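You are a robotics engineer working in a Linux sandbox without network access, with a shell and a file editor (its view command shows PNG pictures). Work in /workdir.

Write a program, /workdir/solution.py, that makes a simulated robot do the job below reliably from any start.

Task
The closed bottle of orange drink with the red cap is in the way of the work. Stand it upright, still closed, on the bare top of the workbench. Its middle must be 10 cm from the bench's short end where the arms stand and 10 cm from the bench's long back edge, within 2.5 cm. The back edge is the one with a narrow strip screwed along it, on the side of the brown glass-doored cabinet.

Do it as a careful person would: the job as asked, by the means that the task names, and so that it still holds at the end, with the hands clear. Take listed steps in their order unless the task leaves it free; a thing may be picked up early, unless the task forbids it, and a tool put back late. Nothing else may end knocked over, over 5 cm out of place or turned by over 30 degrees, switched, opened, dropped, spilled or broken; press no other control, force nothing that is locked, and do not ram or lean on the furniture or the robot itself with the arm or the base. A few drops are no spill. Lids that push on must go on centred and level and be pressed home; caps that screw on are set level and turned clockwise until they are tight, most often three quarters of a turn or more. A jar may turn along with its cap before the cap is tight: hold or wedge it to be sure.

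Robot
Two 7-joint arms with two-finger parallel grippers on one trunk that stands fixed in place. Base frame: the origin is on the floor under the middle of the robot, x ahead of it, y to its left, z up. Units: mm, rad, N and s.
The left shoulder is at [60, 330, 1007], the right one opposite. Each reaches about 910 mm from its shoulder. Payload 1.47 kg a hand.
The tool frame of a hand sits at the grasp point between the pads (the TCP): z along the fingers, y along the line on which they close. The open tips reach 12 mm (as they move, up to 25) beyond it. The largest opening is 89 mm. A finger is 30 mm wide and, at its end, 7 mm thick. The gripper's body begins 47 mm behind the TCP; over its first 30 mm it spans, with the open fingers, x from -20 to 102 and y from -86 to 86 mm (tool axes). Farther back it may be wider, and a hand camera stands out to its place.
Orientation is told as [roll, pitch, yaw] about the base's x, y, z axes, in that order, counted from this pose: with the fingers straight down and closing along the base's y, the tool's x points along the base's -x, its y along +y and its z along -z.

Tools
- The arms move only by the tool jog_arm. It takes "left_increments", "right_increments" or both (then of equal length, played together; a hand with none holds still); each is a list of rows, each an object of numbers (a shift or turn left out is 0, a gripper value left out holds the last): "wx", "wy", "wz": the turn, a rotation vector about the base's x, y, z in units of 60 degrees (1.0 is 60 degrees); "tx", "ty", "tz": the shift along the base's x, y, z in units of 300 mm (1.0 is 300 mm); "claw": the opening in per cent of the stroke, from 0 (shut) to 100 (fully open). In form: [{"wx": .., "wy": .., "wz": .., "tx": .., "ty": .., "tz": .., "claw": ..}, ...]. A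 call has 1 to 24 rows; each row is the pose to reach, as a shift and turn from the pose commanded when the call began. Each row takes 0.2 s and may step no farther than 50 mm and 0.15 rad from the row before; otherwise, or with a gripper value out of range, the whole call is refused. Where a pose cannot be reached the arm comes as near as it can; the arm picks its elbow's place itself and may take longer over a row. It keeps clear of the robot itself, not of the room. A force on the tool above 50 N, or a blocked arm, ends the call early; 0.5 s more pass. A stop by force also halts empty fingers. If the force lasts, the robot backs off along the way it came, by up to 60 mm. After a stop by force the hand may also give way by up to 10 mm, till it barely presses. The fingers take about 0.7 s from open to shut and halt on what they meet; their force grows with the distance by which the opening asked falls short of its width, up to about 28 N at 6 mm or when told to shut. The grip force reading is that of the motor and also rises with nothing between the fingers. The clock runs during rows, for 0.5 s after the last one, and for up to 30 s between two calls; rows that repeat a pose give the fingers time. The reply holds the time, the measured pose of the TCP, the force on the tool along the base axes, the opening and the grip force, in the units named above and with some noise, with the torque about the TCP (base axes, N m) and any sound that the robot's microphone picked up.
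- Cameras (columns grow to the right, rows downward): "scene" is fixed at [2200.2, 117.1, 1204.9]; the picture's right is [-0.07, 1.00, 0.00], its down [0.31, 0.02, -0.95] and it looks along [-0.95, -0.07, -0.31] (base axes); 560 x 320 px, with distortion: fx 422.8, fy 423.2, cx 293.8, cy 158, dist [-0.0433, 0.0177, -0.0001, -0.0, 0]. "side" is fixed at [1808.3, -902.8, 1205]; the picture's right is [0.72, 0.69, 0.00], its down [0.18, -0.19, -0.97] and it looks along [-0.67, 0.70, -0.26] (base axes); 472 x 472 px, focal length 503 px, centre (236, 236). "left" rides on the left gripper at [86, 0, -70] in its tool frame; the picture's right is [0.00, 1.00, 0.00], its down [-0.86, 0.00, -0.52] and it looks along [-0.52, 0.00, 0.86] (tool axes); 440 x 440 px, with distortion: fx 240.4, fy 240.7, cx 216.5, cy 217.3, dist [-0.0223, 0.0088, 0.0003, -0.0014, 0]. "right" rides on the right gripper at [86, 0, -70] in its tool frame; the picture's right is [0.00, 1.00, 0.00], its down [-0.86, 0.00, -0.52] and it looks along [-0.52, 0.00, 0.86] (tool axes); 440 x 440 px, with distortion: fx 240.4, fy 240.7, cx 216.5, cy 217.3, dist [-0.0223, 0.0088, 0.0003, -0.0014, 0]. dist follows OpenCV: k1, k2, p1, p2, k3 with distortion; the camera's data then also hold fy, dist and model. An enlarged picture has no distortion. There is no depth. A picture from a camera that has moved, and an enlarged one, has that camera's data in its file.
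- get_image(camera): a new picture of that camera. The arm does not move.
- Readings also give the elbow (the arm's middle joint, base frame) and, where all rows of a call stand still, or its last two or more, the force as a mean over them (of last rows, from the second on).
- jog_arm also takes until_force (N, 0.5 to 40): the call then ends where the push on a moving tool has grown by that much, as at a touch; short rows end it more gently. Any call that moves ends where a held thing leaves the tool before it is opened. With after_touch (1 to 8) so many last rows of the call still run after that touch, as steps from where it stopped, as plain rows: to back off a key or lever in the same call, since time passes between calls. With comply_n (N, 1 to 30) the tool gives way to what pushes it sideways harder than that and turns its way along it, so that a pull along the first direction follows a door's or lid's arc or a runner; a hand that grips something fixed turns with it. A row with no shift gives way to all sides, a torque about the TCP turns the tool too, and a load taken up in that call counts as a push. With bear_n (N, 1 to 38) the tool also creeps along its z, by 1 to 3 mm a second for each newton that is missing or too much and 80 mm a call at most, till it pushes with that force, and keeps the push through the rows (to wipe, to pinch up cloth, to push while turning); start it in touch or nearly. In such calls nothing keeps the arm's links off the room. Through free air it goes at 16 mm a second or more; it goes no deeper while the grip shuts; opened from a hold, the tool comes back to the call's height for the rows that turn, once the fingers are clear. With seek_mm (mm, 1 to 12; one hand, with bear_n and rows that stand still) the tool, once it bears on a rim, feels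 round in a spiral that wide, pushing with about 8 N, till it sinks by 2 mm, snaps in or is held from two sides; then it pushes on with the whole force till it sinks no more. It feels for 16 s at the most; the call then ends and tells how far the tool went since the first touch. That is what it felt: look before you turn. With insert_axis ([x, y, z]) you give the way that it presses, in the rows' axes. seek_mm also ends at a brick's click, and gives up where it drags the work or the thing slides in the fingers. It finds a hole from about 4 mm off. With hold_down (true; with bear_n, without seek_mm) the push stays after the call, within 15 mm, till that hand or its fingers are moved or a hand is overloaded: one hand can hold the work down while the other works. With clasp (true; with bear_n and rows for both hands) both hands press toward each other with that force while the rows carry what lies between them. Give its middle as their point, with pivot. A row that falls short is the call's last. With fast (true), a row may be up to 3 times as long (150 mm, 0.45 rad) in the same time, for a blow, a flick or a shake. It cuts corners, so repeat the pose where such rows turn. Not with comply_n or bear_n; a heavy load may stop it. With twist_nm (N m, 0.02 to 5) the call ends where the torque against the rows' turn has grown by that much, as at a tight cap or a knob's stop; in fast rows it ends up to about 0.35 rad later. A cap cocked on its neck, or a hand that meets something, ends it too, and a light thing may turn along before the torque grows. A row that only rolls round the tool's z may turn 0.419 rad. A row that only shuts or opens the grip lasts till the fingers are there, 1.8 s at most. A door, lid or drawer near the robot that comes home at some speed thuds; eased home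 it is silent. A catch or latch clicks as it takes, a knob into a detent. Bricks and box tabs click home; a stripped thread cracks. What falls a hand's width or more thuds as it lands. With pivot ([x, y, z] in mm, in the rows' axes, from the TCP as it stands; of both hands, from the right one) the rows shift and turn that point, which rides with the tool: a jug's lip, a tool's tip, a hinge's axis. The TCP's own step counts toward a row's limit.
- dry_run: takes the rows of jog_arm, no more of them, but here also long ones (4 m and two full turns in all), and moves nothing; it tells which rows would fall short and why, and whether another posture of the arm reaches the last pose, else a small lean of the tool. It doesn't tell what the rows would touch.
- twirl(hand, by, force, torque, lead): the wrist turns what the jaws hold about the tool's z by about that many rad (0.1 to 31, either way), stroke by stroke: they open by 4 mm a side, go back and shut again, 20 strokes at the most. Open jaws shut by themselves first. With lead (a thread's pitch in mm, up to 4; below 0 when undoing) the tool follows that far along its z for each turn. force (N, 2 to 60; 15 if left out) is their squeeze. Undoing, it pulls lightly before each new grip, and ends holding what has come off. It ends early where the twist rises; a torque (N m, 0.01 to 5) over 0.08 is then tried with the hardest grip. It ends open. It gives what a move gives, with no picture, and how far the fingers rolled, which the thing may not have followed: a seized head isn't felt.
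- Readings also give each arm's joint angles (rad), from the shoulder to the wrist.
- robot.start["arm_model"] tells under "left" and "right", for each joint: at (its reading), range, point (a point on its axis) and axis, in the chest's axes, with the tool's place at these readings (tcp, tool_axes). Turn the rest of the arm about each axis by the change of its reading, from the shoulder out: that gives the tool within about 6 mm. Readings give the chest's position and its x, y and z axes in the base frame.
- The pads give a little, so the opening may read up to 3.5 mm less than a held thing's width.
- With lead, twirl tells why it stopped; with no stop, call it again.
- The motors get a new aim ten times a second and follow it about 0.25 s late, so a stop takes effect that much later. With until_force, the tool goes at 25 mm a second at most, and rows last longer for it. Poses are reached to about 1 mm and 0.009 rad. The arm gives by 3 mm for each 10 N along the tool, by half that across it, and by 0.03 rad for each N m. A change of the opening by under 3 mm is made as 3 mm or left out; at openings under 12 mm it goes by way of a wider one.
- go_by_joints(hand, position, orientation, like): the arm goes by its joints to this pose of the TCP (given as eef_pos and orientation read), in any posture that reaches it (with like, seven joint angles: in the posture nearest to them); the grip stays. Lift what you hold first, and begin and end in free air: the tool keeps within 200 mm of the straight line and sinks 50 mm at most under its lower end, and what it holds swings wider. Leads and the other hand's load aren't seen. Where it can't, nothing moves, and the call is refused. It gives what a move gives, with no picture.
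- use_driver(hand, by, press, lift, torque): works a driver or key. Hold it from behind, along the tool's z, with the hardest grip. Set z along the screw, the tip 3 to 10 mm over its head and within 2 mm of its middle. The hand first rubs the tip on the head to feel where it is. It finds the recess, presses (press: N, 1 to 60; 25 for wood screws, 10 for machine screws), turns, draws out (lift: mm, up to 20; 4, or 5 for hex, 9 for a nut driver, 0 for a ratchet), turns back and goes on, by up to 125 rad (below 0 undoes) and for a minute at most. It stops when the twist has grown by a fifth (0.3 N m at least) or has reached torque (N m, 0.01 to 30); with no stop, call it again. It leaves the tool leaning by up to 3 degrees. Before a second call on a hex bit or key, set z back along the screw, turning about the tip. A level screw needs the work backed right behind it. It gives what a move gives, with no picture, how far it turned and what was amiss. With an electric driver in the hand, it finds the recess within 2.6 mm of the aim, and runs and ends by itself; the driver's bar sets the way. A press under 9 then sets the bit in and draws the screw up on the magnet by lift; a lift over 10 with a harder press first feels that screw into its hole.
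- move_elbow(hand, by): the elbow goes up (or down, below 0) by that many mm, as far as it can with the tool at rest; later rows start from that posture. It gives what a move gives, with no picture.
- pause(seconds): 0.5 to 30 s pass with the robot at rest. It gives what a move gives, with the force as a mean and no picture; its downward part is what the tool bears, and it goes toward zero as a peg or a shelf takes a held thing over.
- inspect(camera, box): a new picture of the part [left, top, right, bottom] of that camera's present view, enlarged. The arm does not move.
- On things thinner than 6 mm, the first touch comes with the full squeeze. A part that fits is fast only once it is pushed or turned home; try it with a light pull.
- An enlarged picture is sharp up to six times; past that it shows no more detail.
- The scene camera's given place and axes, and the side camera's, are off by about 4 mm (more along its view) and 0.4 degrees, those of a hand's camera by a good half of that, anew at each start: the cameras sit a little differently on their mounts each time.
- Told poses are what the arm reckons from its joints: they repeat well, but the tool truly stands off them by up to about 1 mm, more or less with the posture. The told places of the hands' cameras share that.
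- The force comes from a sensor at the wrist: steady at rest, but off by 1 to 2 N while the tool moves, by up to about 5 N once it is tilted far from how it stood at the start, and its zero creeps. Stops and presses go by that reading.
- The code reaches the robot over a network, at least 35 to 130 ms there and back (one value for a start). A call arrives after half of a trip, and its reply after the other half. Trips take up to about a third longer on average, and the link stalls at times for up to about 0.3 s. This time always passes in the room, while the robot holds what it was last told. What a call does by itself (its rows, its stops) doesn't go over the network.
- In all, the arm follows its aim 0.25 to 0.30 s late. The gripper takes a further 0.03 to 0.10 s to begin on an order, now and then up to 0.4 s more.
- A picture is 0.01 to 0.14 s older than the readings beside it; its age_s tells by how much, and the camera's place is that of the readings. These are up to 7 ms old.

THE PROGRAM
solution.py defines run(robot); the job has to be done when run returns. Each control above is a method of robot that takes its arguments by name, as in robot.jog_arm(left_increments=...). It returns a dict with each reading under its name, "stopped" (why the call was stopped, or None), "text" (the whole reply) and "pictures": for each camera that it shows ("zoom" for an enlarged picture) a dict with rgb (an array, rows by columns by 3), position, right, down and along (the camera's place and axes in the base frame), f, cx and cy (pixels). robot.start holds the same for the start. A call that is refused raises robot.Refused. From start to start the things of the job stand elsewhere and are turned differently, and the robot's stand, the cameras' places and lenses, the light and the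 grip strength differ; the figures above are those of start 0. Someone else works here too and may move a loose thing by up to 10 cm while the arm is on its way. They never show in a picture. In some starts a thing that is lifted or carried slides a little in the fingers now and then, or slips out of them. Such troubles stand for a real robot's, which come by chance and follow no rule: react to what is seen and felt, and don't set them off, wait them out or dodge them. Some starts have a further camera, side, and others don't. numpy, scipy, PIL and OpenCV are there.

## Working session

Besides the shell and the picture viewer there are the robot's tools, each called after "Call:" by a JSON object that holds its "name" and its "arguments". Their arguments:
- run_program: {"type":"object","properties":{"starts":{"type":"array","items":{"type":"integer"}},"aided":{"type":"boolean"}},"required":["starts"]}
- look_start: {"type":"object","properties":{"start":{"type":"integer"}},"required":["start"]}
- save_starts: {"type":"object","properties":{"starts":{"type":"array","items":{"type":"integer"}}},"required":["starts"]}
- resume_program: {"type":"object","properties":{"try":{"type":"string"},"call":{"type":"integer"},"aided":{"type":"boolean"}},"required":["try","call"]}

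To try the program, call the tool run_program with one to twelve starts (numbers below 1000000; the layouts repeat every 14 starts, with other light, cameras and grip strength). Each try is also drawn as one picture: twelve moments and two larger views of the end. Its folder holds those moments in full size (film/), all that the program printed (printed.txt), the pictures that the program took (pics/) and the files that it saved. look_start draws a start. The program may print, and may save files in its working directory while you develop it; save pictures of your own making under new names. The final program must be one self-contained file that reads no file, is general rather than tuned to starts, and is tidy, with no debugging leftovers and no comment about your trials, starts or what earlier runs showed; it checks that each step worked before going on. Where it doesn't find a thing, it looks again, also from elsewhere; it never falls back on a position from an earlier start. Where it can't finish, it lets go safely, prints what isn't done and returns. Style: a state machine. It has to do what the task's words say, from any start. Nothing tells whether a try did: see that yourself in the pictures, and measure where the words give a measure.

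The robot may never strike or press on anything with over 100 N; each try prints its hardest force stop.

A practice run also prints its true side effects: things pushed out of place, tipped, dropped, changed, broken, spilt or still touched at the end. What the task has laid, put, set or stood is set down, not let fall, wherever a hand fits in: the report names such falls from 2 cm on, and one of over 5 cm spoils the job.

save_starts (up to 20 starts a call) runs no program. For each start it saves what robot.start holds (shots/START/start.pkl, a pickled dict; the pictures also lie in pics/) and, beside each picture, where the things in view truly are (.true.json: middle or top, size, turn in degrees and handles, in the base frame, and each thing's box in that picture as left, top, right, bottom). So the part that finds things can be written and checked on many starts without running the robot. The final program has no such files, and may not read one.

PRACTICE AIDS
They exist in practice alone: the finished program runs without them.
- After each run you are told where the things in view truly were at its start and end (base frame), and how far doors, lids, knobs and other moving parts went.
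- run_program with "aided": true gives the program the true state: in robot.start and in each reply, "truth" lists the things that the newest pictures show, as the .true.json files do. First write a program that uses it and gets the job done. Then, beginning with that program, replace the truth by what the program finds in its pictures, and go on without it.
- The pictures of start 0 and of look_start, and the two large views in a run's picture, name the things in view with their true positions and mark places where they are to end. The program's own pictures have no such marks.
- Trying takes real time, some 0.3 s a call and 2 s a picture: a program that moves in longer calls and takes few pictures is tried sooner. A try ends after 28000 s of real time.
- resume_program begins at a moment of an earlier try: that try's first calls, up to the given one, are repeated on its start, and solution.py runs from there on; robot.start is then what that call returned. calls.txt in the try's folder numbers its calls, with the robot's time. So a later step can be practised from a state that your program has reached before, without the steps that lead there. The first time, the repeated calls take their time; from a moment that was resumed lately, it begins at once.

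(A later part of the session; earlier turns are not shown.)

```bash
cd /workdir && cat parts/d_job*
```

```text
# ----------------------------------------------------------------------------------------- the job
#
# A station is a pose of the bottle: (x, y, z, heading, lean). The point is on its axis at GRIP_HEIGHT,
# the heading is the hand's, and the bottle leans that way: from STANDING to LYING.

def station_of(bottle, heading):
    return np.r_[bottle.point(GRIP_HEIGHT), heading, np.arctan2(bottle.axis @ level(heading), bottle.axis[2])]


def bottle_at(station):
    axis = tool_axes(*station[3:])[:, 0]
    return Bottle(station[:3] + (BOTTLE_HEIGHT - GRIP_HEIGHT) * axis, axis)


def station_over(spot, height, heading, lean):
    """The station over a spot at which the lowest point of the bottle's foot has this height."""
    return np.r_[spot[:2], height + GRIP_HEIGHT * np.cos(lean) + BOTTLE_RADIUS * abs(np.sin(lean)), heading, lean]


class Hold:
    """How the hand is placed to the bottle: its offset in the station's axes, and its added pitch."""

    def __init__(self, offset, pitch):
        self.offset, self.pitch = np.array(offset, float), pitch

    @classmethod
    def short_by(cls, distance, pitch):
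        """The open hand on its way to or from the bottle."""
        return cls([(distance + GRIP_DEPTH) * np.tan(pitch), 0, -distance], pitch)

    @classmethod
    def between(cls, pose, bottle):
        """The shut hand, which has the bottle midway between its fingers."""
        station = station_of(bottle, pose[3])
        return cls((pose[:3] - station[:3]) @ tool_axes(*station[3:]) * (1, 0, 1), pose[4] - station[4])

    @property
    def is_poor(self):
        return self.offset[0] > MOST_SLIDE or abs(self.pitch - GRIP_PITCH) > MOST_TILT

    @property
    def is_lost(self):
        return self.offset[2] < -FINGERTIPS

    def pose(self, station):
        return station + np.r_[tool_axes(*station[3:]) @ self.offset, 0, self.pitch]

    def station(self, pose):
        return pose - np.r_[tool_axes(pose[3], pose[4] - self.pitch) @ self.offset, 0, self.pitch]


def above(pose):
    """The hand comes down from there, and goes back up to there; a steep hand keeps nearer, for reach."""
    rise = max(LOOK_HEIGHT - pose[2], 0)
    inward = 0.6 * rise * np.sin(pose[4]) ** 2 * unit(pose[:2])
    return np.r_[pose[:2] - inward, pose[2] + rise, pose[3:]]


class Move:
    """Taking the bottle to a spot, where it is set down with this lean. The hand has `heading` when it
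    takes up a standing bottle or stands up a lying one, and `last_heading` at the spot."""

    def __init__(self, spot, lean, heading, last_heading):
        self.spot, self.lean, self.heading, self.last_heading = spot, lean, heading, last_heading
        self.grip_pitch = GRIP_PITCH if lean == STANDING else FETCH_PITCH

    def first_station(self, bottle):
        """A standing bottle can be taken with any heading, a lying one only with its own."""
        return station_of(bottle, heading_of(bottle.axis) if bottle.lies else self.heading)

    def stations(self, first):
        """The bottle is lifted, stood up if need be, and taken to over the spot."""
        heading, lean = first[3], min(first[4], LYING)
        stations = [station_over(first, CARRY_HEIGHT, heading, lean)]
        if lean - self.lean > LYING / 2:
            turn = wrap(self.heading - heading)
            stations += [station_over(first, CARRY_HEIGHT, heading + turn * min(share, 1), lean * min(1.5 - share, 1))
                         for share in np.linspace(0, 1.5, 7)[1:]]
            heading += turn
        last = station_over(self.spot, CARRY_HEIGHT, heading + wrap(self.last_heading - heading), self.lean)
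        legs = max(int(np.linalg.norm(last[:2] - first[:2]) / CARRY_LEG) + 1, 3)
        return stations + list(np.linspace(stations[-1], last, legs + 1)[1:])

    def way(self, bottle):
        """All poses of the hand. Where the bottle is laid down, they go on to where it is taken up anew."""
        first = self.first_station(bottle)
        stations = self.stations(first)
        last = station_over(self.spot, BENCH_HEIGHT, *stations[-1][3:])
        begin = Hold.short_by(APPROACH[0], self.grip_pitch).pose(first)
        holding = map(Hold.short_by(-GRIP_DEPTH, self.grip_pitch).pose, [first, *stations, last])
        end = Hold.short_by(CLEAR, self.grip_pitch).pose(last)
        way = [above(begin), begin, *holding, end, above(end)]
        if self.lean == LYING:
            anew = [Hold.short_by(distance, GRIP_PITCH).pose(last) for distance in APPROACH]
            way += [above(anew[0]), *anew]
        return way


class Job:
    """The state machine. Each state is a method that gives the next state (None at the end) or raises
    Trouble, which leads to `recover`."""

    def __init__(self, robot):
        self.robot = robot
        self.arms = [Arm(robot, "left"), Arm(robot, "right")]
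        self.planner = Planner(self.arms)
        pictures = robot.start["pictures"]
        self.fixed_cameras = [name for name in pictures if name not in ("left", "right")]
        self.views = [View(picture, name not in self.fixed_cameras) for name, picture in pictures.items()]
        self.views_are_fresh = True
        self.sweeps = [10 * DEG, 45 * DEG, -25 * DEG]       # outward headings for the surveys to come
        self.bench = self.bottle = None
        self.arm = self.hold = None         # the arm at work, and its hold while it has the bottle
        self.move = None
        self.troubles = self.attempts = 0
        self.last_trouble = None

    def run(self):
        state = self.survey
        while state is not None:
            print(f"state: {state.__name__}")
            try:
                state = state()
            except Trouble as trouble:
                print(f"trouble: {trouble}")
                self.troubles, self.last_trouble = self.troubles + 1, trouble
                state = self.recover if self.troubles < MOST_TROUBLES else self.give_up

    # Finding things

    def survey(self):
        """Each hand looks down and ahead from high in front of its shoulder."""
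        if not self.sweeps:
            self.last_trouble = "the bench's corner was not found"
            return self.give_up
        sweep = self.sweeps.pop(0)
        for arm in sorted(self.arms, key=lambda arm: arm.side * arm.pose[1]):
            arm.move(above(arm.pose))
            down = np.array([390, 220 * arm.side, HOME_HEIGHT, sweep * arm.side, 85 * DEG])
            ahead = down + [80, 0, 0, 0, -45 * DEG]
            if self.planner.travel(arm, [[down, ahead]]) is not None:
                self.views.append(arm.look())
                arm.move(ahead)
                self.views.append(arm.look())
        return self.find_corner

    def find_corner(self):
        """Measure the bench's corner from above it, until two pictures from different places agree."""
        for rough in find_benches(self.views)[:2]:
            self.planner.bench = rough
            edges = np.r_[rough.point(np.linspace(-30, 300, 12), -30), rough.point(-30, np.linspace(-30, 400, 12))]
            places = [rough.point(*place) for place in product((70, 170, 270), (70, 170, 270), (340, 400))]
            found = []
            for _ in range(3):
                view = self.planner.look_at(edges, places)
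                if view is None:
                    break
                self.views.append(view)
                places = [place for place in places if np.linalg.norm((place - view.position)[:2]) > 120]
                bench = measure_corner(view, rough)
                for other in found if bench else []:
                    if bench.is_near(other, 10, 1.5 * DEG):
                        self.bench = Bench((bench.corner + other.corner) / 2, (bench.yaw + other.yaw) / 2)
                        self.planner.bench = self.bench
                        return self.find_bottle
                found += [bench] if bench else []
        return self.survey

    def find_bottle(self):
        """Look for the bottle in the pictures at hand, and then over each part of the bench in reach."""
        targets = [self.bench.point(x, y) for x, y in ((550, 200), (200, 200), (550, 550), (200, 550))]
        if self.bottle is not None:
            targets.insert(0, np.r_[self.bottle.point(GRIP_HEIGHT)[:2], BENCH_HEIGHT])
        views = self.views if self.views_are_fresh else [self.arm.look()] + self.fixed_views()
        self.views_are_fresh = False
        while (bottle := find_bottle(views, self.bench)) is None:
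            if not targets:
                raise Trouble("the bottle was not found")
            target = targets.pop(0)
            area = target + [(x, y, 80) for x, y in product((-150, 0, 150), repeat=2)]
            places = target + [(x, y, 450) for x, y in product((-400, -200, 0), (-200, 0, 200))]
            view = self.planner.look_at(area, places)
            views = [view] + self.fixed_views() if view else []
        self.bottle = bottle
        return self.plan

    # Moving the bottle

    def plan(self):
        """Choose an arm and a move, and bring the hand to its beginning."""
        self.attempts += 1
        if self.attempts > MOST_ATTEMPTS:
            self.last_trouble = self.last_trouble or "the bottle did not stay in its place"
            return self.give_up
        grip = self.bottle.point(GRIP_HEIGHT)
        turns = np.arange(-90, 91, 15) * DEG
        for spot, lean in self.destinations():
            stretch = {arm: np.linalg.norm([grip, spot + GRIP_HEIGHT * UP] - arm.shoulder, axis=1).max()
                       for arm in self.arms}
            for arm in sorted((arm for arm in self.arms if stretch[arm] < REACH), key=stretch.get):
                self.planner.park(self.planner.other(arm))
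                headings = product(heading_of(grip - arm.shoulder) + turns, heading_of(spot - arm.shoulder) + turns)
                moves = [Move(spot, lean, *pair) for pair in headings]
                self.arm = arm
                best = self.planner.travel(arm, [move.way(self.bottle) for move in moves])
                if best is not None:
                    self.move = moves[best]
                    return self.approach
        raise Trouble("no arm can take the bottle toward its place")

    def approach(self):
        """Bring the open hand round the bottle in short steps, looking before each."""
        if self.arm.reading("opening") < 85:
            self.arm.set_claw(100)
        planned = self.bottle
        for distance in APPROACH:
            self.look_at_bottle()
            if np.linalg.norm((self.bottle.top - planned.top)[:2]) > 35:
                print("the bottle is not where it was")
                self.withdraw()
                return self.plan
            if self.bottle.lies:
                distance = max(distance, GRIP_DEPTH)        # so that the fingertips stay off the bench
            station = self.move.first_station(self.bottle)
            self.arm.move(Hold.short_by(distance, self.move.grip_pitch).pose(station), step=25)
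        return self.grasp

    def grasp(self):
        self.look_at_bottle()
        if np.linalg.norm(self.bottle.point(GRIP_HEIGHT) - self.arm.pose[:3]) > FINGERTIPS:
            raise Trouble("the bottle is not between the fingers")
        self.arm.set_claw(0)
        if not self.arm.has_bottle:
            raise Trouble("the fingers did not shut on the bottle")
        self.bottle = measure_bottle(self.arm.look(), self.bottle, 20) or self.bottle
        self.hold = Hold.between(self.arm.pose, self.bottle)
        return self.carry

    def carry(self):
        """Take the bottle low over the bench, so that it would not fall far."""
        for station in self.move.stations(self.hold.station(self.arm.pose)):
            self.bring_to(station)
            if self.hold.is_poor and abs(station[4]) < DEG and is_bare(self.views, station):
                print("the hold has become poor: the bottle is set down here")
                self.move.spot = station[:3]
                break
        return self.set_down

    def set_down(self):
        """Lower the bottle until the bench bears it. If it has slid on the way, lift it and aim once more."""
        spot, heading, lean = self.move.spot, self.arm.pose[3], self.move.lean
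        self.lower(station_over(spot, BENCH_HEIGHT - 15, heading, lean))
        if self.check_hold() and abs(self.hold.station(self.arm.pose)[4] - lean) > 5 * DEG:
            self.bring_to(station_over(spot, CARRY_HEIGHT, heading, lean))
            self.lower(station_over(spot, BENCH_HEIGHT - 15, heading, lean))
        return self.release

    def release(self):
        self.right_bottle()
        self.let_go()
        self.back_off()
        return self.verify

    def verify(self):
        """With the hand clear, check that the bottle stands upright on the bare top, in its place."""
        self.look_at_bottle()
        self.withdraw()
        place = self.bench.coordinates(self.bottle.top)
        height = self.bottle.point(0)[2] - BENCH_HEIGHT
        if self.bottle.tilt > 5 * DEG or np.linalg.norm(place - GOAL) > GOAL_TOLERANCE:
            return self.plan
        if abs(height) > 0.75 * PANEL_THICKNESS:
            raise Trouble(f"the bottle stands {height:.0f} mm over the bench's top")
        print(f"done: the bottle stands {place[0]:.0f} mm from the back edge and {place[1]:.0f} mm from the near end")
        return None

    # When something went wrong

    def recover(self):
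        """Get the hand free, with the bottle on the bench, and take up the job from there."""
        self.make_safe()
        return self.survey if self.bench is None else self.find_bottle

    def give_up(self):
        try:
            self.make_safe()
        except Trouble as trouble:
            print(f"trouble: {trouble}")
        print(f"not done: the bottle has not been stood in its place ({self.last_trouble})")
        return None

    def make_safe(self):
        """Put a held bottle down nearby, standing or lying as it is held, and take the hand away."""
        if self.hold is not None and self.arm.has_bottle:
            station = self.hold.station(self.arm.pose)
            if not self.hold.is_lost:
                spot = next(self.bare_spots(station, within=120), station)
                lean = LYING if self.bottle.lies else STANDING
                self.arm.jog(self.hold.pose(station_over(spot, CARRY_HEIGHT, station[3], lean)), step=15)
                station = self.hold.station(self.arm.pose)
            self.lower(station_over(station, BENCH_HEIGHT - 15, *station[3:]))
            self.right_bottle()
        if self.arm is not None:
            self.let_go()
            self.withdraw()

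    # Parts of the states

    def fixed_views(self):
        return [View(self.robot.get_image(camera=name)["pictures"][name], on_hand=False)
                for name in self.fixed_cameras]

    def bare_spots(self, point, within):
        """The spots near a point where the bottle could stand, the nearest first."""
        spots = [self.bench.point(x, y) for x, y in product(range(100, 700, 40), range(70, 600, 40))]
        distances = np.linalg.norm(np.array(spots)[:, :2] - point[:2], axis=1)
        return (spots[k] for k in np.argsort(distances) if distances[k] < within and is_bare(self.views, spots[k]))

    def destinations(self):
        """Spots to take the bottle to, with its lean there. If no arm can stand it at the goal in one
        move, it is stood on a bare spot nearer to the goal or, if it lies, laid well away from the edges."""
        goal = self.bench.point(*GOAL)
        yield goal, STANDING
        nearer = list(self.bare_spots(goal, within=np.linalg.norm((self.bottle.top - goal)[:2]) - 80))
        yield from ((spot, STANDING) for spot in nearer[::4])
        if self.bottle.lies:
            inner = [spot for spot in self.bare_spots(np.zeros(2), within=750) if self.bench.holds(spot, -120)]
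            yield from ((spot, LYING) for spot in inner[:6])

    def look_at_bottle(self):
        """Update the place of the free bottle from the hand's camera."""
        view = self.arm.look()
        if self.bottle.lies:
            bottle = find_bottle([view], self.bench) or self.bottle
            if np.linalg.norm(bottle.top - view.position) < CLOSE:
                bottle = measure_bottle(view, bottle, 150)
        else:
            bottle = measure_bottle(view, Bottle(self.bottle.top), 150)
        if bottle is None or abs(bottle.top[2] - self.bottle.top[2]) > 35:
            raise Trouble("the bottle is not in view")
        self.bottle = bottle

    def look_at_held_bottle(self):
        """Update the place of the held bottle from the hand's camera. Gives whether it was seen."""
        view = self.arm.look()
        expected = bottle_at(self.hold.station(self.arm.pose))
        seen = measure_bottle(view, expected, 90, pivot=expected.point(MASS_HEIGHT))
        self.bottle = seen or expected
        return seen is not None

    def check_hold(self):
        """Check that the hand still has the bottle, and update the hold. Gives whether it has changed."""
        if not (self.look_at_held_bottle() or self.look_at_held_bottle()) or not self.arm.has_bottle:
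            raise Trouble("the bottle has left its place in the fingers")
        hold = Hold.between(self.arm.pose, self.bottle)
        if np.linalg.norm(hold.offset - self.hold.offset) < 3 and abs(hold.pitch - self.hold.pitch) < 2 * DEG:
            return False
        print("the bottle has slid in the fingers")
        self.hold = hold
        if hold.is_lost:
            raise Trouble("the bottle is slipping out of the fingers")
        return True

    def bring_to(self, station):
        """Bring the held bottle to a station, making up for what it slides in the fingers."""
        for _ in range(4):
            pose = self.hold.pose(station)
            stopped = self.arm.jog(pose, step=20)
            if not self.check_hold():
                return self.arm.check_arrival(pose, stopped)
        raise Trouble("the bottle keeps sliding in the fingers")

    def lower(self, station):
        """Go down toward a station until the bottle touches, and on until its weight is off the hand."""
        hanging = self.arm.weigh()
        if not self.arm.jog(self.hold.pose(station), step=4, until_force=3.0):
            raise Trouble("the bottle has touched nothing")
        for _ in range(4):
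            if self.arm.weigh() > hanging + 2.5:
                return
            self.arm.jog(self.arm.pose - [0, 0, 1.2, 0, 0], step=1)

    def right_bottle(self):
        """If the held bottle rests tilted on its foot's rim, tip it upright."""
        for _ in range(3):
            if not self.look_at_held_bottle() or self.bottle.lies or self.bottle.tilt < 5 * DEG:
                return
            self.hold = Hold.between(self.arm.pose, self.bottle)
            foot = self.bottle.point(0)
            height = foot[2] - BOTTLE_RADIUS * np.sin(self.bottle.tilt)
            self.arm.jog(self.hold.pose(station_over(foot, height, self.arm.pose[3], STANDING)), step=5, until_force=15)

    def let_go(self):
        self.hold = None
        self.arm.set_claw(100)
        if self.arm.reading("opening") < 80:
            raise Trouble("the fingers did not open")
        if not self.bottle.lies:
            self.bottle = Bottle(self.bottle.point(0) + BOTTLE_HEIGHT * UP)

    def back_off(self):
        """Draw the open hand back along its fingers until it is clear of the bottle."""
        pose, fingers = self.arm.pose, self.arm.axes[:, 2]
        missing = CLEAR - (self.bottle.point(GRIP_HEIGHT) - pose[:3]) @ fingers
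        if missing > 15 and pose[2] < FREE_HEIGHT:
            pose[:3] -= min(missing, CLEAR) * fingers
            self.arm.jog(pose, step=20)

    def withdraw(self):
        """Take the open hand back from the bottle, and up as far as the arm reaches."""
        self.back_off()
        if stopped := self.arm.jog(above(self.arm.pose), step=30):
            raise Trouble(f"the {self.arm.name} hand could not withdraw: {stopped}")


def run(robot):
    Job(robot).run()
```

```bash
cd /workdir && cat parts/c_arm*
```

```text
# ---------------------------------------------------------------------------------------- the arms

class Arm:
    """One arm: its readings, a model of its joints and links, and its moves."""

    FINGERS_DOWN = np.diag([-1.0, 1.0, -1.0])       # the tool axes at orientation [0, 0, 0]
    # Balls that cover the hand (tool frame) and, with the links', the whole arm.
    HAND_BALLS = np.array([[0, 0, -120], [0, 52, -50], [0, -52, -50], [0, 48, 0], [0, -48, 0],
                           [95, 0, -80], [-42, 0, -90]], float)
    RADII = np.array([85, 85, 75, 80, 70, 60, 55, 52, 55, 55, 55, 55, 38, 38, 20, 20, 32, 24], float)
    LINKS = len(RADII) - len(HAND_BALLS)

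    def __init__(self, robot, name):
        self.robot, self.name, self.readings = robot, name, dict(robot.start)
        self.side = 1 if name == "left" else -1
        model = robot.start["arm_model"][name]
        chest, chest_axes = np.array(robot.start["chest position"]), np.array(robot.start["chest axes"])
        self.model_joints = np.array(model["at"])
        self.lowest, self.highest = np.array(model["range"]).T
        self.model_points = np.array(model["point"]) @ chest_axes + chest
        self.model_axes = np.array(model["axis"]) @ chest_axes
        self.model_tcp = np.array(model["tcp"]) @ chest_axes + chest
        self.model_tool = (np.array(model["tool_axes"]) @ chest_axes).T
        self.shoulder = self.model_points[0]

    # Readings

    def reading(self, name):
        return np.array(self.readings[f"{self.name}_{name}"], float)

    @property
    def joints(self):
        return self.reading("joint angles")

    @property
    def axes(self):
        return Rotation.from_euler("xyz", self.reading("orientation")).as_matrix() @ self.FINGERS_DOWN

    @property
    def pose(self):
        x, y, z = self.axes.T
        return np.r_[self.reading("eef_pos"), np.arctan2(y[0], -y[1]), np.arctan2(-z[2], x[2])]

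    @property
    def has_bottle(self):
        return GRIP_OPENING[0] < self.reading("opening") < GRIP_OPENING[1]

    def look(self):
        self.call("get_image", camera=self.name)
        return View(self.readings["pictures"][self.name], on_hand=True)

    def weigh(self):
        """The upward force on the tool, at rest."""
        self.call("pause", seconds=0.5)
        return self.reading("mean force")[2]

    # The model; its methods work on many postures (rows of joint angles) at once

    def chain(self, joints):
        """The joints' points and axes, the TCP and the tool axes."""
        turn, shift = np.tile(np.eye(3), (len(joints), 1, 1)), np.zeros((len(joints), 3))
        points, axes = [], []
        for point, axis, angle in zip(self.model_points, self.model_axes, (joints - self.model_joints).T):
            points.append(turn @ point + shift)
            axes.append(turn @ axis)
            turn = turn @ Rotation.from_rotvec(np.outer(angle, axis)).as_matrix()
            shift = points[-1] - turn @ point
        return np.stack(points, 1), np.stack(axes, 1), turn @ self.model_tcp + shift, turn @ self.model_tool

    def solve(self, poses, joints, rounds):
        """Reach the poses by the least joint motion, as the arm does. Gives the postures and their
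        ease: 1 or more is comfortable, 0 or less is out of reach, stretched or at a joint's limit."""
        wanted = tool_axes(poses[:, 3], poses[:, 4])
        for _ in range(rounds):
            points, axes, tcp, tool = self.chain(joints)
            miss = np.c_[(poses[:, :3] - tcp) / 300, Rotation.from_matrix(wanted @ tool.mT).as_rotvec()]
            jacobian = np.concatenate([np.cross(axes, tcp[:, None] - points) / 300, axes], axis=2).mT
            square = jacobian @ jacobian.mT
            change = (jacobian.mT @ np.linalg.solve(square + 1e-3 * np.eye(6), miss[..., None]))[..., 0]
            change /= np.maximum(1, np.abs(change).max(axis=1, keepdims=True) / 0.4)
            joints = np.clip(joints + change, self.lowest, self.highest)
        to_limit = np.minimum(joints - self.lowest, self.highest - joints).min(axis=1)
        mobility = np.sqrt(np.abs(np.linalg.eigvalsh(square)[:, 0]))
        ease = np.minimum.reduce([(to_limit - 0.08) / 0.35, (joints[:, 3] - 0.5) / 0.5, (mobility - 0.03) / 0.15])
        return joints, np.where(np.abs(miss).max(axis=1) < 0.01, ease, -1.0)

    def postures(self, poses):
        """Several postures for each pose: the pose's index, the joint angles and their ease."""
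        seeds = np.array([[-0.6 * swing, 0.2, swing, 1.9, wrist, 0.6, -wrist]
                          for swing, wrist in product((-0.8, 0.0, 0.8), (-2.0, 0.0, 2.0))])
        index = np.repeat(np.arange(len(poses)), len(seeds))
        joints = np.tile(seeds, (len(poses), 1))
        joints[:, 0] += heading_of(poses[index, :3] - self.shoulder) * self.model_axes[0, 2]
        return (index, *self.solve(poses[index], joints, 30))

    def balls(self, joints):
        """The middles of the balls. The forearm begins beside the elbow, and the housings of the shoulder,
        the elbow and the wrist stand out along their axes."""
        points, axes, tcp, tool = self.chain(joints)
        elbow, wrist, flange = points[:, 3], points[:, 4], points[:, 6]
        bend = wrist + axes[:, 4] * np.vecdot(elbow - wrist, axes[:, 4])[:, None]
        at_shoulder, at_elbow, at_wrist = self.side * axes[:, 1::2].swapaxes(0, 1)
        links = [(3 * self.shoulder + elbow) / 4 - 75 * at_shoulder, (2 * self.shoulder + 3 * elbow) / 5,
                 (elbow + points[:, 2]) / 2, (elbow + bend) / 2 + 85 * at_elbow,
                 (4 * bend + wrist) / 5 + 25 * at_elbow, (bend + wrist) / 2, (bend + 3 * wrist) / 4 + 45 * at_wrist,
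                 wrist + 55 * at_wrist, wrist - 10 * at_wrist, flange - 85 * tool[..., 2], flange]
        return np.concatenate([np.stack(links, 1), tcp[:, None] + self.HAND_BALLS @ tool.mT], axis=1)

    # Moves

    def call(self, control, **arguments):
        try:
            reply = getattr(self.robot, control)(**arguments)
        except self.robot.Refused as refusal:
            raise Trouble(f"{control} was refused: {refusal}") from refusal
        self.readings.update(reply)
        return reply.get("stopped")

    def rows(self, poses):
        """The argument of jog_arm or dry_run that leads from here through these poses."""
        turns = Rotation.from_matrix(tool_axes(poses[:, 3], poses[:, 4]) @ self.axes.T).as_rotvec()
        values = np.c_[(poses[:, :3] - self.pose[:3]) / 300, turns / (60 * DEG)]
        rows = [dict(zip(("tx", "ty", "tz", "wx", "wy", "wz"), row)) for row in values.tolist()]
        return {f"{self.name}_increments": rows}

    def can_follow(self, poses):
        self.call("dry_run", **self.rows(poses[:24]))
        return "fall short" not in self.readings["text"]

    def jog(self, pose, step, **options):
        """Go straight toward a pose in rows of `step` mm. Gives the reason for a stop, or None."""
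        while True:
            change = pose - self.pose
            change[3] = wrap(change[3])
            count = int(max(np.linalg.norm(change[:3]) / step, np.abs(change[3:]).sum() / 0.1)) + 1
            way = np.linspace(self.pose, self.pose + change, count + 1)[1:25]
            stopped = self.call("jog_arm", **self.rows(way), **options)
            if stopped or count <= 24:
                return stopped
            if not self.is_at(way[-1], 10, 5 * DEG):
                return "it fell short"

    def is_at(self, pose, distance=2.0, angle=DEG):
        miss = pose - self.pose
        return np.linalg.norm(miss[:3]) < distance and np.abs(wrap(miss[3:])).max() < angle

    def check_arrival(self, pose, stopped):
        if stopped or not self.is_at(pose, 6, 3 * DEG):
            raise Trouble(f"the {self.name} hand did not get to its place: {stopped or 'it fell short'}")

    def move(self, pose, step=30.0):
        """Go straight to a pose and check that the hand got there."""
        if not self.is_at(pose):
            self.check_arrival(pose, self.jog(pose, step))

    def swing(self, joints):
        """Go to a posture by the joints, in short legs so that the arm keeps to the way checked."""
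        legs = int(np.abs(joints - self.joints).max() / 1.3) + 1
        way = np.linspace(self.joints, joints, legs + 1)[1:]
        for via, tcp, tool in zip(way, *self.chain(way)[2:]):
            orientation = Rotation.from_matrix(tool @ self.FINGERS_DOWN).as_euler("xyz")
            stopped = self.call("go_by_joints", hand=self.name, position=tcp.tolist(),
                                orientation=orientation.tolist(), like=via.tolist())
            if stopped or np.abs(self.joints - via).max() > 0.4:
                raise Trouble(f"the {self.name} arm did not get to its posture: {stopped or 'it chose another'}")

    def set_claw(self, per_cent):
        self.call("jog_arm", **{f"{self.name}_increments": [{"claw": per_cent}]})


class Planner:
    """Chooses postures and ways that keep the arms in reach and clear of the room and each other."""

    def __init__(self, arms):
        self.arms, self.bench = arms, None

    def other(self, arm):
        return next(each for each in self.arms if each is not arm)

    def clearance(self, arm, joints, floor, hand_floor):
        """The least gap of each posture to the robot itself, the cabinet and two heights:
        `floor` for the links and `hand_floor` for the hand."""
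        balls = arm.balls(joints)
        other = self.other(arm)
        to_other = np.linalg.norm(balls[:, :, None] - other.balls(other.joints[None]), axis=-1) - Arm.RADII
        to_mast = np.linalg.norm(balls[..., :2] - (-90, 0), axis=-1) - 30
        gaps = [to_other.min(axis=-1) - ARM_GAP, to_mast,
                balls[..., 2] - np.where(np.arange(len(Arm.RADII)) < Arm.LINKS, floor, hand_floor)]
        for each in self.arms:
            offset = balls - each.shoulder
            offset[..., 2] = np.maximum(offset[..., 2], 0)
            to_column = np.linalg.norm(offset, axis=-1) - 65
            if each is arm:
                to_column[:, :5] = np.inf
            gaps.append(to_column if each is arm else to_column - ARM_GAP)
        if self.bench is not None:
            outside = (self.bench.coordinates(balls) - CABINET_CORNER) * (1, -1)
            gaps.append(np.linalg.norm(np.maximum(outside, 0), axis=-1))
        return (np.minimum.reduce(gaps) - Arm.RADII).min(axis=1)

    def way_is_free(self, arm, start, end):
        """Whether the arm can swing between two postures above everything on the bench."""
        gaps = self.clearance(arm, np.linspace(start, end, 30), FREE_HEIGHT, FREE_HEIGHT)
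        return gaps.min() >= min(10, gaps[0] - 3, gaps[-1] - 3)

    def home(self, arm):
        """A pose in front of the arm's own shoulder, out of the other arm's way."""
        return np.array([350, 330 * arm.side, HOME_HEIGHT, 0, 75 * DEG])

    def route(self, arm, joints):
        """The postures to pass on the way to this one, or None. If the direct way is not free, it leads
        by home, by a pose high over one of its ends, or by a posture near the halfway one."""
        if self.way_is_free(arm, arm.joints, joints):
            return [joints]
        ends = arm.chain(np.array([arm.joints, joints]))[2]
        stops = np.array([self.home(arm)] + [np.r_[end[:2], HOME_HEIGHT, heading_of(end - arm.shoulder), pitch]
                                             for end, pitch in product(ends, (30 * DEG, 70 * DEG))])
        _, high, ease = arm.postures(stops)
        bends = np.array([(*bend, 0, 0, 0) for bend in product((0, -0.5, 0.5), repeat=4)])
        halfway = np.clip((arm.joints + joints) / 2 + bends, arm.lowest + 0.2, arm.highest - 0.2)
        for vias in (high[ease > 0], halfway):
            vias = vias[self.clearance(arm, vias, FREE_HEIGHT, FREE_HEIGHT) > 10]
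            detours = np.abs(vias - arm.joints).sum(axis=1) + np.abs(vias - joints).sum(axis=1)
            for via in vias[np.argsort(detours, kind="stable")]:
                if self.way_is_free(arm, arm.joints, via) and self.way_is_free(arm, via, joints):
                    return [via, joints]
        return None

    def travel(self, arm, ways, merits=0.0):
        """Swing the arm to the beginning of the best of these ways (each a row of poses), in a posture
        from which it can follow that way to its end. Gives the way's index, or None if none will do."""
        ways = np.asarray(ways)
        index, first, ease = arm.postures(ways[:, 0])
        ease = np.minimum(ease, self.clearance(arm, first, FREE_HEIGHT, FREE_HEIGHT) / 40)
        effort = 0.05 * np.abs(first - arm.joints).sum(axis=1)
        joints = first
        for poses in ways[index, 1:].swapaxes(0, 1):
            before, (joints, ease_here) = joints, arm.solve(poses, joints, 5)
            gaps = self.clearance(arm, joints, BENCH_HEIGHT + TOOL_HEIGHT, 0)
            ease = np.minimum.reduce([ease, ease_here, gaps / 40])
            effort += 0.03 * np.abs(joints - before).sum(axis=1)
        worth = np.minimum(ease, 1) - effort + np.broadcast_to(merits, len(ways))[index]
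        left = [k for k in np.argsort(-worth) if ease[k] > 0.1]
        for _ in range(12):
            if not left:
                break
            best = left.pop(0)
            way, route = ways[index[best]], self.route(arm, first[best])
            if route is None:
                continue
            for posture in route:
                arm.swing(posture)
            if len(way) == 1 or arm.can_follow(way[1:]):
                return index[best]
            differs = np.abs(ways - way)[:, [0, -1], :3].max(axis=2).min(axis=1) > 1    # at both ends
            left = [k for k in left if differs[index[k]]]
        return None

    def park(self, arm):
        """Bring the arm out of the other's way, unless it is there."""
        home = self.home(arm)
        if np.linalg.norm(arm.pose[:3] - home[:3]) > 20 and self.travel(arm, [[home]]) is None:
            raise Trouble(f"the {arm.name} arm has no free way home")

    def look_at(self, points, places):
        """A picture of as many of these points as can be, from one of these places, or None."""
        middle = points.mean(axis=0)
        for arm in sorted(self.arms, key=lambda arm: np.linalg.norm(middle - arm.shoulder)):
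            poses, merits = [], []
            for place, turn, pitch in product(places, range(-90, 91, 30), range(25, 106, 20)):
                angles = heading_of(place - arm.shoulder) + turn * DEG, pitch * DEG
                axes = tool_axes(*angles)
                x, y, z = ((points - place) @ axes @ CAMERA_AXES.T).T
                x, y = (x, y) / np.maximum(z, 1)
                seen = (np.abs(x) < 0.85) & (y > -0.85) & clear_of_fingers(x, y)
                if np.linalg.norm(place - arm.shoulder) < REACH and seen.mean() > 0.5:
                    poses.append([np.r_[place - axes @ CAMERA_PLACE, angles]])
                    merits.append(3 * seen.mean() - np.linalg.norm(place - middle) / 400)
            if poses:
                self.park(self.other(arm))
                if self.travel(arm, poses, merits) is not None:
                    return arm.look()
        return None
```

```bash
cd /workdir && cat parts/b_vision*
```

```text
# ------------------------------------------------------------------------------------ the pictures

class View:
    """A picture, its camera, and how much each pixel looks like wood, floor, cap and drink."""

    def __init__(self, picture, on_hand):
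        self.on_hand = on_hand
        self.position = np.array(picture["position"], float)
        self.axes = np.array([picture["right"], picture["down"], picture["along"]], float)
        self.focal = np.array([picture["f"], picture.get("fy", picture["f"])], float)
        self.centre = np.array([picture["cx"], picture["cy"]], float) - 0.25
        self.lens = np.array(picture.get("dist", np.zeros(5)), float)
        self.rgb = cv2.GaussianBlur(np.asarray(picture["rgb"], np.float32), (0, 0), 0.8)
        self.size = np.array(self.rgb.shape[1::-1])
        red, green, blue = np.moveaxis(self.rgb, -1, 0)
        self.warmth = (red - blue) / np.maximum(red + blue, 100)
        excess = red - green - 2.5 * np.maximum(green - blue, 0)
        self.redness = excess / np.maximum(red, 60)
        self.red = np.uint8((self.redness > 0.3) & (excess > 0.5 * maximum_filter(excess, 5)))
        self.juice = (green - blue - 0.5 * np.abs(red - green)) / np.maximum(red, 60)

    def project(self, points):
        """The pixels of these points, and whether they are in view."""
        local = (points - self.position) @ self.axes.T
        x, y = np.moveaxis(np.clip(local[..., :2] / np.maximum(local[..., 2:], 1), -2, 2), -1, 0)
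        k1, k2, p1, p2, k3 = self.lens
        r2 = x * x + y * y
        scale = 1 + r2 * (k1 + r2 * (k2 + r2 * k3)) + 2 * (p1 * y + p2 * x)
        pixels = self.centre + self.focal * np.stack([x * scale + p2 * r2, y * scale + p1 * r2], axis=-1)
        seen = (local[..., 2] > 1) & (pixels >= 0).all(axis=-1) & (pixels <= self.size - 1).all(axis=-1)
        return pixels, seen & (clear_of_fingers(x, y) if self.on_hand else True)

    def sample(self, image, points):
        """The values of one of the view's images at a 2-D array of points; NaN where out of view."""
        pixels, seen = self.project(points)
        values = cv2.remap(image, pixels.astype(np.float32), None, cv2.INTER_LINEAR)
        values[~seen] = np.nan
        return values

    def rays(self, pixels):
        matrix = np.array([[self.focal[0], 0, self.centre[0]], [0, self.focal[1], self.centre[1]], [0, 0, 1]])
        flat = cv2.undistortPoints(np.array(pixels, float).reshape(-1, 1, 2), matrix, self.lens).reshape(-1, 2)
        return unit(np.c_[flat, np.ones(len(flat))] @ self.axes)


def clear_of_fingers(x, y):
    """Whether a hand camera sees past its own open gripper in this direction (right/along, down/along)."""
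    return (y < 0.66) & ((y < 0.1) | (np.abs(x) < 0.3))


def mean_seen(values, axis, least=1):
    """The mean of the values that are not NaN; it shrinks toward 0 where they are fewer than `least`."""
    return np.nansum(values, axis=axis) / np.maximum(np.isfinite(values).sum(axis=axis), least)


def find_benches(views):
    """Rough places of the bench, the likeliest first.

    The pictures are laid onto the plane of the bench's top. There the bench is a rectangle that is
    wooden in all of them, and no picture may show the blue floor in it."""
    cell = 10
    xs, ys = np.arange(-200, 1700, cell), np.arange(-1400, 1400, cell)
    plane = np.stack(np.broadcast_arrays(xs[None, :], ys[:, None], BENCH_HEIGHT), axis=-1)
    warmth = np.array([view.sample(view.warmth, plane) for view in views])
    surveyed = np.isfinite(warmth[[view.on_hand for view in views]]).any(axis=0)
    floor = np.nan_to_num(np.clip(-warmth / 0.1 - 1, 0, 1)).max(axis=0)
    wood = mean_seen(np.clip(warmth / 0.05, 0, 1), axis=0) * (1 - floor)
    top = np.float32(np.where(surveyed, 1.5 * wood - 0.5, -0.5 * floor) - 0.5 * floor)
    too_far = np.hypot(plane[..., 0], np.maximum(np.abs(plane[..., 1]) - 330, 0)) > 1100

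    offsets = np.stack(np.meshgrid(*[np.arange(-1200, 1201, cell)] * 2), axis=-1)
    found = []
    for yaw in np.arange(-180, 180, 2.5) * DEG:
        x, y = np.moveaxis(Bench((0, 0), yaw).coordinates(offsets), -1, 0)
        depth = np.where(y < 900, np.minimum.reduce([x, y, BENCH_WIDTH - x]), -np.inf)
        rim = np.clip(depth / cell, -1, 1) * (np.abs(depth) < 50) * np.where(np.hypot(x, y) < 350, 2, 1)
        score = cv2.filter2D(top, -1, np.float32(rim), borderType=cv2.BORDER_CONSTANT)
        score -= 2 * cv2.filter2D(floor, -1, np.float32(depth > 20), borderType=cv2.BORDER_CONSTANT)
        score[too_far] = -np.inf
        row, column = np.unravel_index(score.argmax(), score.shape)
        found.append((score.max(), Bench((xs[column], ys[row]), yaw)))
    benches = []
    for _, bench in sorted(found, key=lambda each: -each[0]):
        if not any(bench.is_near(other, 100, 15 * DEG) for other in benches):
            benches.append(bench)
    return benches[:3]


def measure_corner(view, rough):
    """The bench as a close picture shows it, or None where the picture does not show, near the rough
    place, the near end, the back edge and the seam of the strip along it."""
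    across = np.arange(-70.0, 130)          # the lines tried, 1 mm apart
    near = np.abs(across) <= 60

    def steps(lines):
        """How sharply wood gives way to something else at each line."""
        inside, outside = np.roll(lines, -2, axis=0), np.roll(lines, 2, axis=0)
        change = np.linalg.norm(inside - outside, axis=-1) / (np.linalg.norm(inside, axis=-1) + 30)
        return mean_seen(np.minimum(change / 0.25, 1) * (inside[..., 0] > inside[..., 2]), axis=1, least=40)

    def seams(lines):
        """How much each line is darker than the wood on both its sides."""
        grey = lines.sum(axis=-1) + 30
        sides = np.minimum(np.roll(grey, -4, axis=0), np.roll(grey, 4, axis=0))
        return mean_seen(np.clip((sides / grey - 1) / 0.08, 0, 1), axis=1, least=40)

    fits = []
    for turn in np.arange(-6, 6.1, 0.25) * DEG:
        bench = Bench(rough.corner, rough.yaw + turn)
        back = view.sample(view.rgb, bench.point(across[:, None], np.arange(20.0, 440, 3)))
        end = view.sample(view.rgb, bench.point(np.arange(20.0, 290, 3), across[:, None]))
        back_step, end_step = steps(back), steps(end)
        seam = np.roll(maximum_filter(seams(back), 5), -STRIP_WIDTH)
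        x, y = np.argmax((back_step + seam) * near), np.argmax(end_step * near)
        fits.append(((back_step[x], seam[x], end_step[y]), Bench(bench.point(across[x], across[y])[:2], bench.yaw)))
    evidence, bench = max(fits, key=lambda fit: sum(fit[0]))
    return bench if min(evidence) > 0.45 else None


def red_patches(view):
    """The outline of each red patch, the direction to it, and its distance if it were the cap.
    A strip close by, like the ring under the cap, counts as part of it; hollows made by glare don't."""
    outlines, _ = cv2.findContours(view.red, cv2.RETR_EXTERNAL, cv2.CHAIN_APPROX_NONE)
    outlines = sorted((outline[:, 0] for outline in outlines if len(outline) >= 8), key=len, reverse=True)[:12]
    while outlines:
        outline = outlines.pop(0)
        for k, strip in enumerate(outlines):
            gap = -cv2.pointPolygonTest(outline, strip.mean(axis=0), True)
            if len(strip) > 0.4 * len(outline) and gap < 0.08 * len(outline):
                outline = np.r_[outline, outlines.pop(k)]
                break
        hull = cv2.convexHull(outline)
        outline = np.array([point for point in outline.tolist() if cv2.pointPolygonTest(hull, point, True) < 2])
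        rays = view.rays(outline)
        middle = unit(rays.mean(axis=0))
        spread = np.linalg.norm(rays - middle, axis=1).mean() + 0.5 / view.focal[0]
        yield outline, middle, CAP_RADIUS / spread


def likeness(view, bottle):
    """How much the view shows this bottle, 0 to 1: a red cap, and orange that ends at its sides."""
    body = bottle.point(np.linspace(20, 125, 8))
    side = (BOTTLE_RADIUS + 16) * unit(np.cross(bottle.axis, body - view.position))
    middle, *sides = view.sample(view.juice, np.array([body, body + side, body - side]))
    contrast = np.clip((middle - np.fmax(*sides)) / 0.08, 0, 1) * (middle > 0.1)
    cap = view.sample(view.redness, bottle.point([[BOTTLE_HEIGHT - CAP_HEIGHT / 2]]))
    return mean_seen(contrast, axis=0, least=4) * (0.4 + 0.6 * (cap[0, 0] > 0.25))


def find_bottle(views, bench):
    """The bottle, standing or lying on the bench or the panel, or None."""
    guesses = []
    for view in (view for view in views if view.on_hand):
        for (_, ray, distance), support in product(red_patches(view), (0, PANEL_THICKNESS)):
            for height, axes in ((BOTTLE_HEIGHT - CAP_HEIGHT / 2, [UP]),
                                 (BOTTLE_RADIUS, level(np.arange(0, 360, 6) * DEG))):
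                reach = (BENCH_HEIGHT + support + height - view.position[2]) / ray[2]
                cap = view.position + reach * ray
                if 0.6 < reach / distance < 1.5 and bench.holds(cap, 200):
                    guesses += [Bottle(cap + axis * CAP_HEIGHT / 2, axis) for axis in axes]
    scores = [sum(likeness(view, guess) for view in views) for guess in guesses]
    return guesses[np.argmax(scores)] if max(scores, default=0) > 0.7 else None


def measure_bottle(view, expected, within, pivot=None):
    """The bottle from the outline of its cap, or None if no cap is so near to the expected one.
    Its axis is as expected, or passes through `pivot`, unless a close picture clearly shows otherwise."""
    angles = np.linspace(0, 2 * np.pi, 90, endpoint=False)
    normals = np.c_[np.cos(angles), np.sin(angles)]

    def misses(top, axis, outline):
        """How many pixels each point of the outline lies outside the cap's."""
        ring = normals @ null_space(axis[None]).T
        rims = np.concatenate([top + radius * ring - depth * axis for radius, depth in CAP_RIMS])
        return (outline @ normals.T - (view.project(rims)[0] @ normals.T).max(axis=0)).max(axis=1) + 0.65

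    def fit(top, outline, axis_of, unknowns):
        """The bottle that fits best, and its misfit. The unknowns are its top and what else `axis_of` needs."""
        x = np.r_[top, np.zeros(unknowns - 3)]
        for loss in ("soft_l1", "cauchy"):
            best = least_squares(lambda x: misses(x[:3], axis_of(x), outline), x, loss=loss, f_scale=0.7, max_nfev=60)
            x = best.x
        return Bottle(x[:3], axis_of(x)), best.cost

    def usual_axis(top):
        return expected.axis if pivot is None else unit(top - pivot)

    def free_axis(x):
        return unit(expected.axis + null_space(expected.axis[None]) @ x[3:] / 100)

    for outline, ray, distance in red_patches(view):
        top = view.position + distance * ray + expected.axis * CAP_HEIGHT / 2
        outline = outline[((outline > 0) & (outline < view.size - 1)).all(axis=1)]
        if len(outline) < 30 or np.linalg.norm(top - expected.top) > within + 0.4 * distance:
            continue
        bottle, misfit = fit(top, outline, usual_axis, 3)
        if distance < CLOSE and angle_between(bottle.axis, -ray) > 25 * DEG:      # end-on, a tilt is ambiguous
            tilted, tilted_misfit = fit(top, outline, free_axis, 5)
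            if angle_between(tilted.axis, bottle.axis) > 5 * DEG and tilted_misfit < 0.75 * misfit:
                bottle = tilted
        on_outline = np.abs(misses(bottle.top, bottle.axis, outline)) < 1 + 0.5 * view.focal[0] / distance
        if on_outline.mean() > 0.55 and np.linalg.norm(bottle.top - expected.top) < within:
            return bottle
    return None


def is_bare(views, spot):
    """Whether a picture shows plain wood all round this spot, with no thing and no edge on it."""
    rings = np.multiply.outer(np.linspace(5, 55, 11), level(np.arange(0, 360, 10) * DEG))
    disc = np.r_[spot[:2], BENCH_HEIGHT + PANEL_THICKNESS] + rings
    for view in views:
        colours = view.sample(view.rgb, disc).reshape(-1, 3)
        if view.on_hand and np.isfinite(colours).all():
            usual = np.median(colours, axis=0)
            oddness = np.linalg.norm(colours - usual, axis=1) / np.linalg.norm(usual)
            if usual[0] > 1.1 * usual[2] and np.percentile(oddness, 98) < 0.12:
                return True
    return False
```

```bash
cd /workdir && ls runs | tail -8; ls runs/*042* | head -30; cat tmp/trace.py; cat tmp/inject.py
```

```text
042_start466
042_start467
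042_start470
042_start472
042_start473
042_start474
042_start475
042_start62
runs/042_start429:
calls.txt
film
film.png
pics
printed.txt
solution.py
trace.txt

runs/042_start440:
calls.txt
film
film.png
pics
printed.txt
solution.py
trace.txt

runs/042_start462:
calls.txt
film
film.png
pics
printed.txt
solution.py
trace.txt

runs/042_start464:
calls.txt
film


# ---- development trace
_run = run
import builtins,re
def print(*a):
    line=' '.join(map(str,a))
    with open('trace.txt','a') as f: f.write(line+'\n')
    if not line.startswith((' ','state:')): builtins.print(line)
def run(robot):
    import time
    np.set_printoptions(precision=1,suppress=True,linewidth=200)
    call=Arm.call
    def traced(self,control,**k):
        r=call(self,control,**k)
        p=self.pose
        for l in self.readings['text'].splitlines():
            if re.search('leant|thud|sound|heard|scrap|knock',l): print('NOTE',control,self.readings['clock'],l)
        if control=='dry_run': print('      dry',self.readings['text'][:200])
        elif control!='get_image':
            print(f"   {self.readings['clock']:6.1f} {control[:5]} {self.name[0]} {p[:3].round()} {np.degrees(p[3:]).round()} open {self.reading('opening')} F {self.reading('force')} q {self.joints} {r or ''}")
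        elif 'truth' in self.readings:
            T={t['name']:t for t in self.readings['truth']}; b=T.get('drink bottle'); c=T.get('bottle cap'); d=level(p[3])
            if b:
                e=np.array(b['centre'])-p[:3]; out=f"      truth {b['centre']} tilt {b.get('tilt')} ahead {e@d:.1f} up {e[2]:.1f}"
                if c:
                    a=unit(np.array(c['centre'])-b['centre']); out+=f" lean {np.degrees(np.arcsin(a@d)):.1f} axis at tcp {e@d-e[2]*(a@d)/max(a[2],.1):.1f} cap {c['centre']}"
                print(out)
            else: print('      truth none')
        return r
    Arm.call=traced
    global measure_bottle
    mb=measure_bottle
    def measure_bottle(*a,**k):
        b=mb(*a,**k); print('      seen ',None if b is None else f"{b.point(94)} tilt {np.degrees(np.arccos(min(1,b.axis[2]))):.1f}"); return b
    _run(robot)


# ---- development: faults of my own making, to exercise the recovery
_traced = run
def run(robot):
    rng=np.random.default_rng(int(np.asarray(robot.start['pictures']['left']['rgb']).sum()))
    bring=Job.bring_to; n=[0]; when=rng.integers(2,5)
    def faulty(self,station):
        n[0]+=1
        if n[0]==when:
            a=self.arm; key=f'{a.name}_increments'; p=a.pose; goal=self.hold.pose(station); goal[3]=p[3]+wrap(goal[3]-p[3])
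            if MODE=='drop':
                rows=a.rows(np.linspace(p,goal,7)[1:])
                for k,r in enumerate(rows[key]): r['claw']=70 if 1<=k<=3 else 0
                a.call('jog_arm',**rows)
            if MODE=='topple':
                a.move(p+[0,0,-8,0,28*DEG]); a.set_claw(100); a.call('pause',seconds=1.5); a.set_claw(0)
            if MODE=='side':
                a.move(p+[0,0,-4,0,0]); w=level(p[3])*rng.choice([-1,1])*27/60
                a.call('jog_arm',**{key:[dict(zip(('wx','wy','wz'),(w*k/5).tolist())) for k in range(1,6)]}); a.set_claw(100)
                back=-a.axes[:,2]*70/300; a.call('jog_arm',**{key:[dict(zip(('tx','ty','tz'),(back*k/2).tolist())) for k in (1,2)]})
                a.call('jog_arm',**{key:[dict(zip(('wx','wy','wz'),(-w*k/5).tolist())) for k in range(1,6)]}); a.set_claw(0); print('injected'); self.check_hold()
            print('injected',MODE,'at leg',when)
        return bring(self,station)
    Job.bring_to=faulty
    _traced(robot)
```

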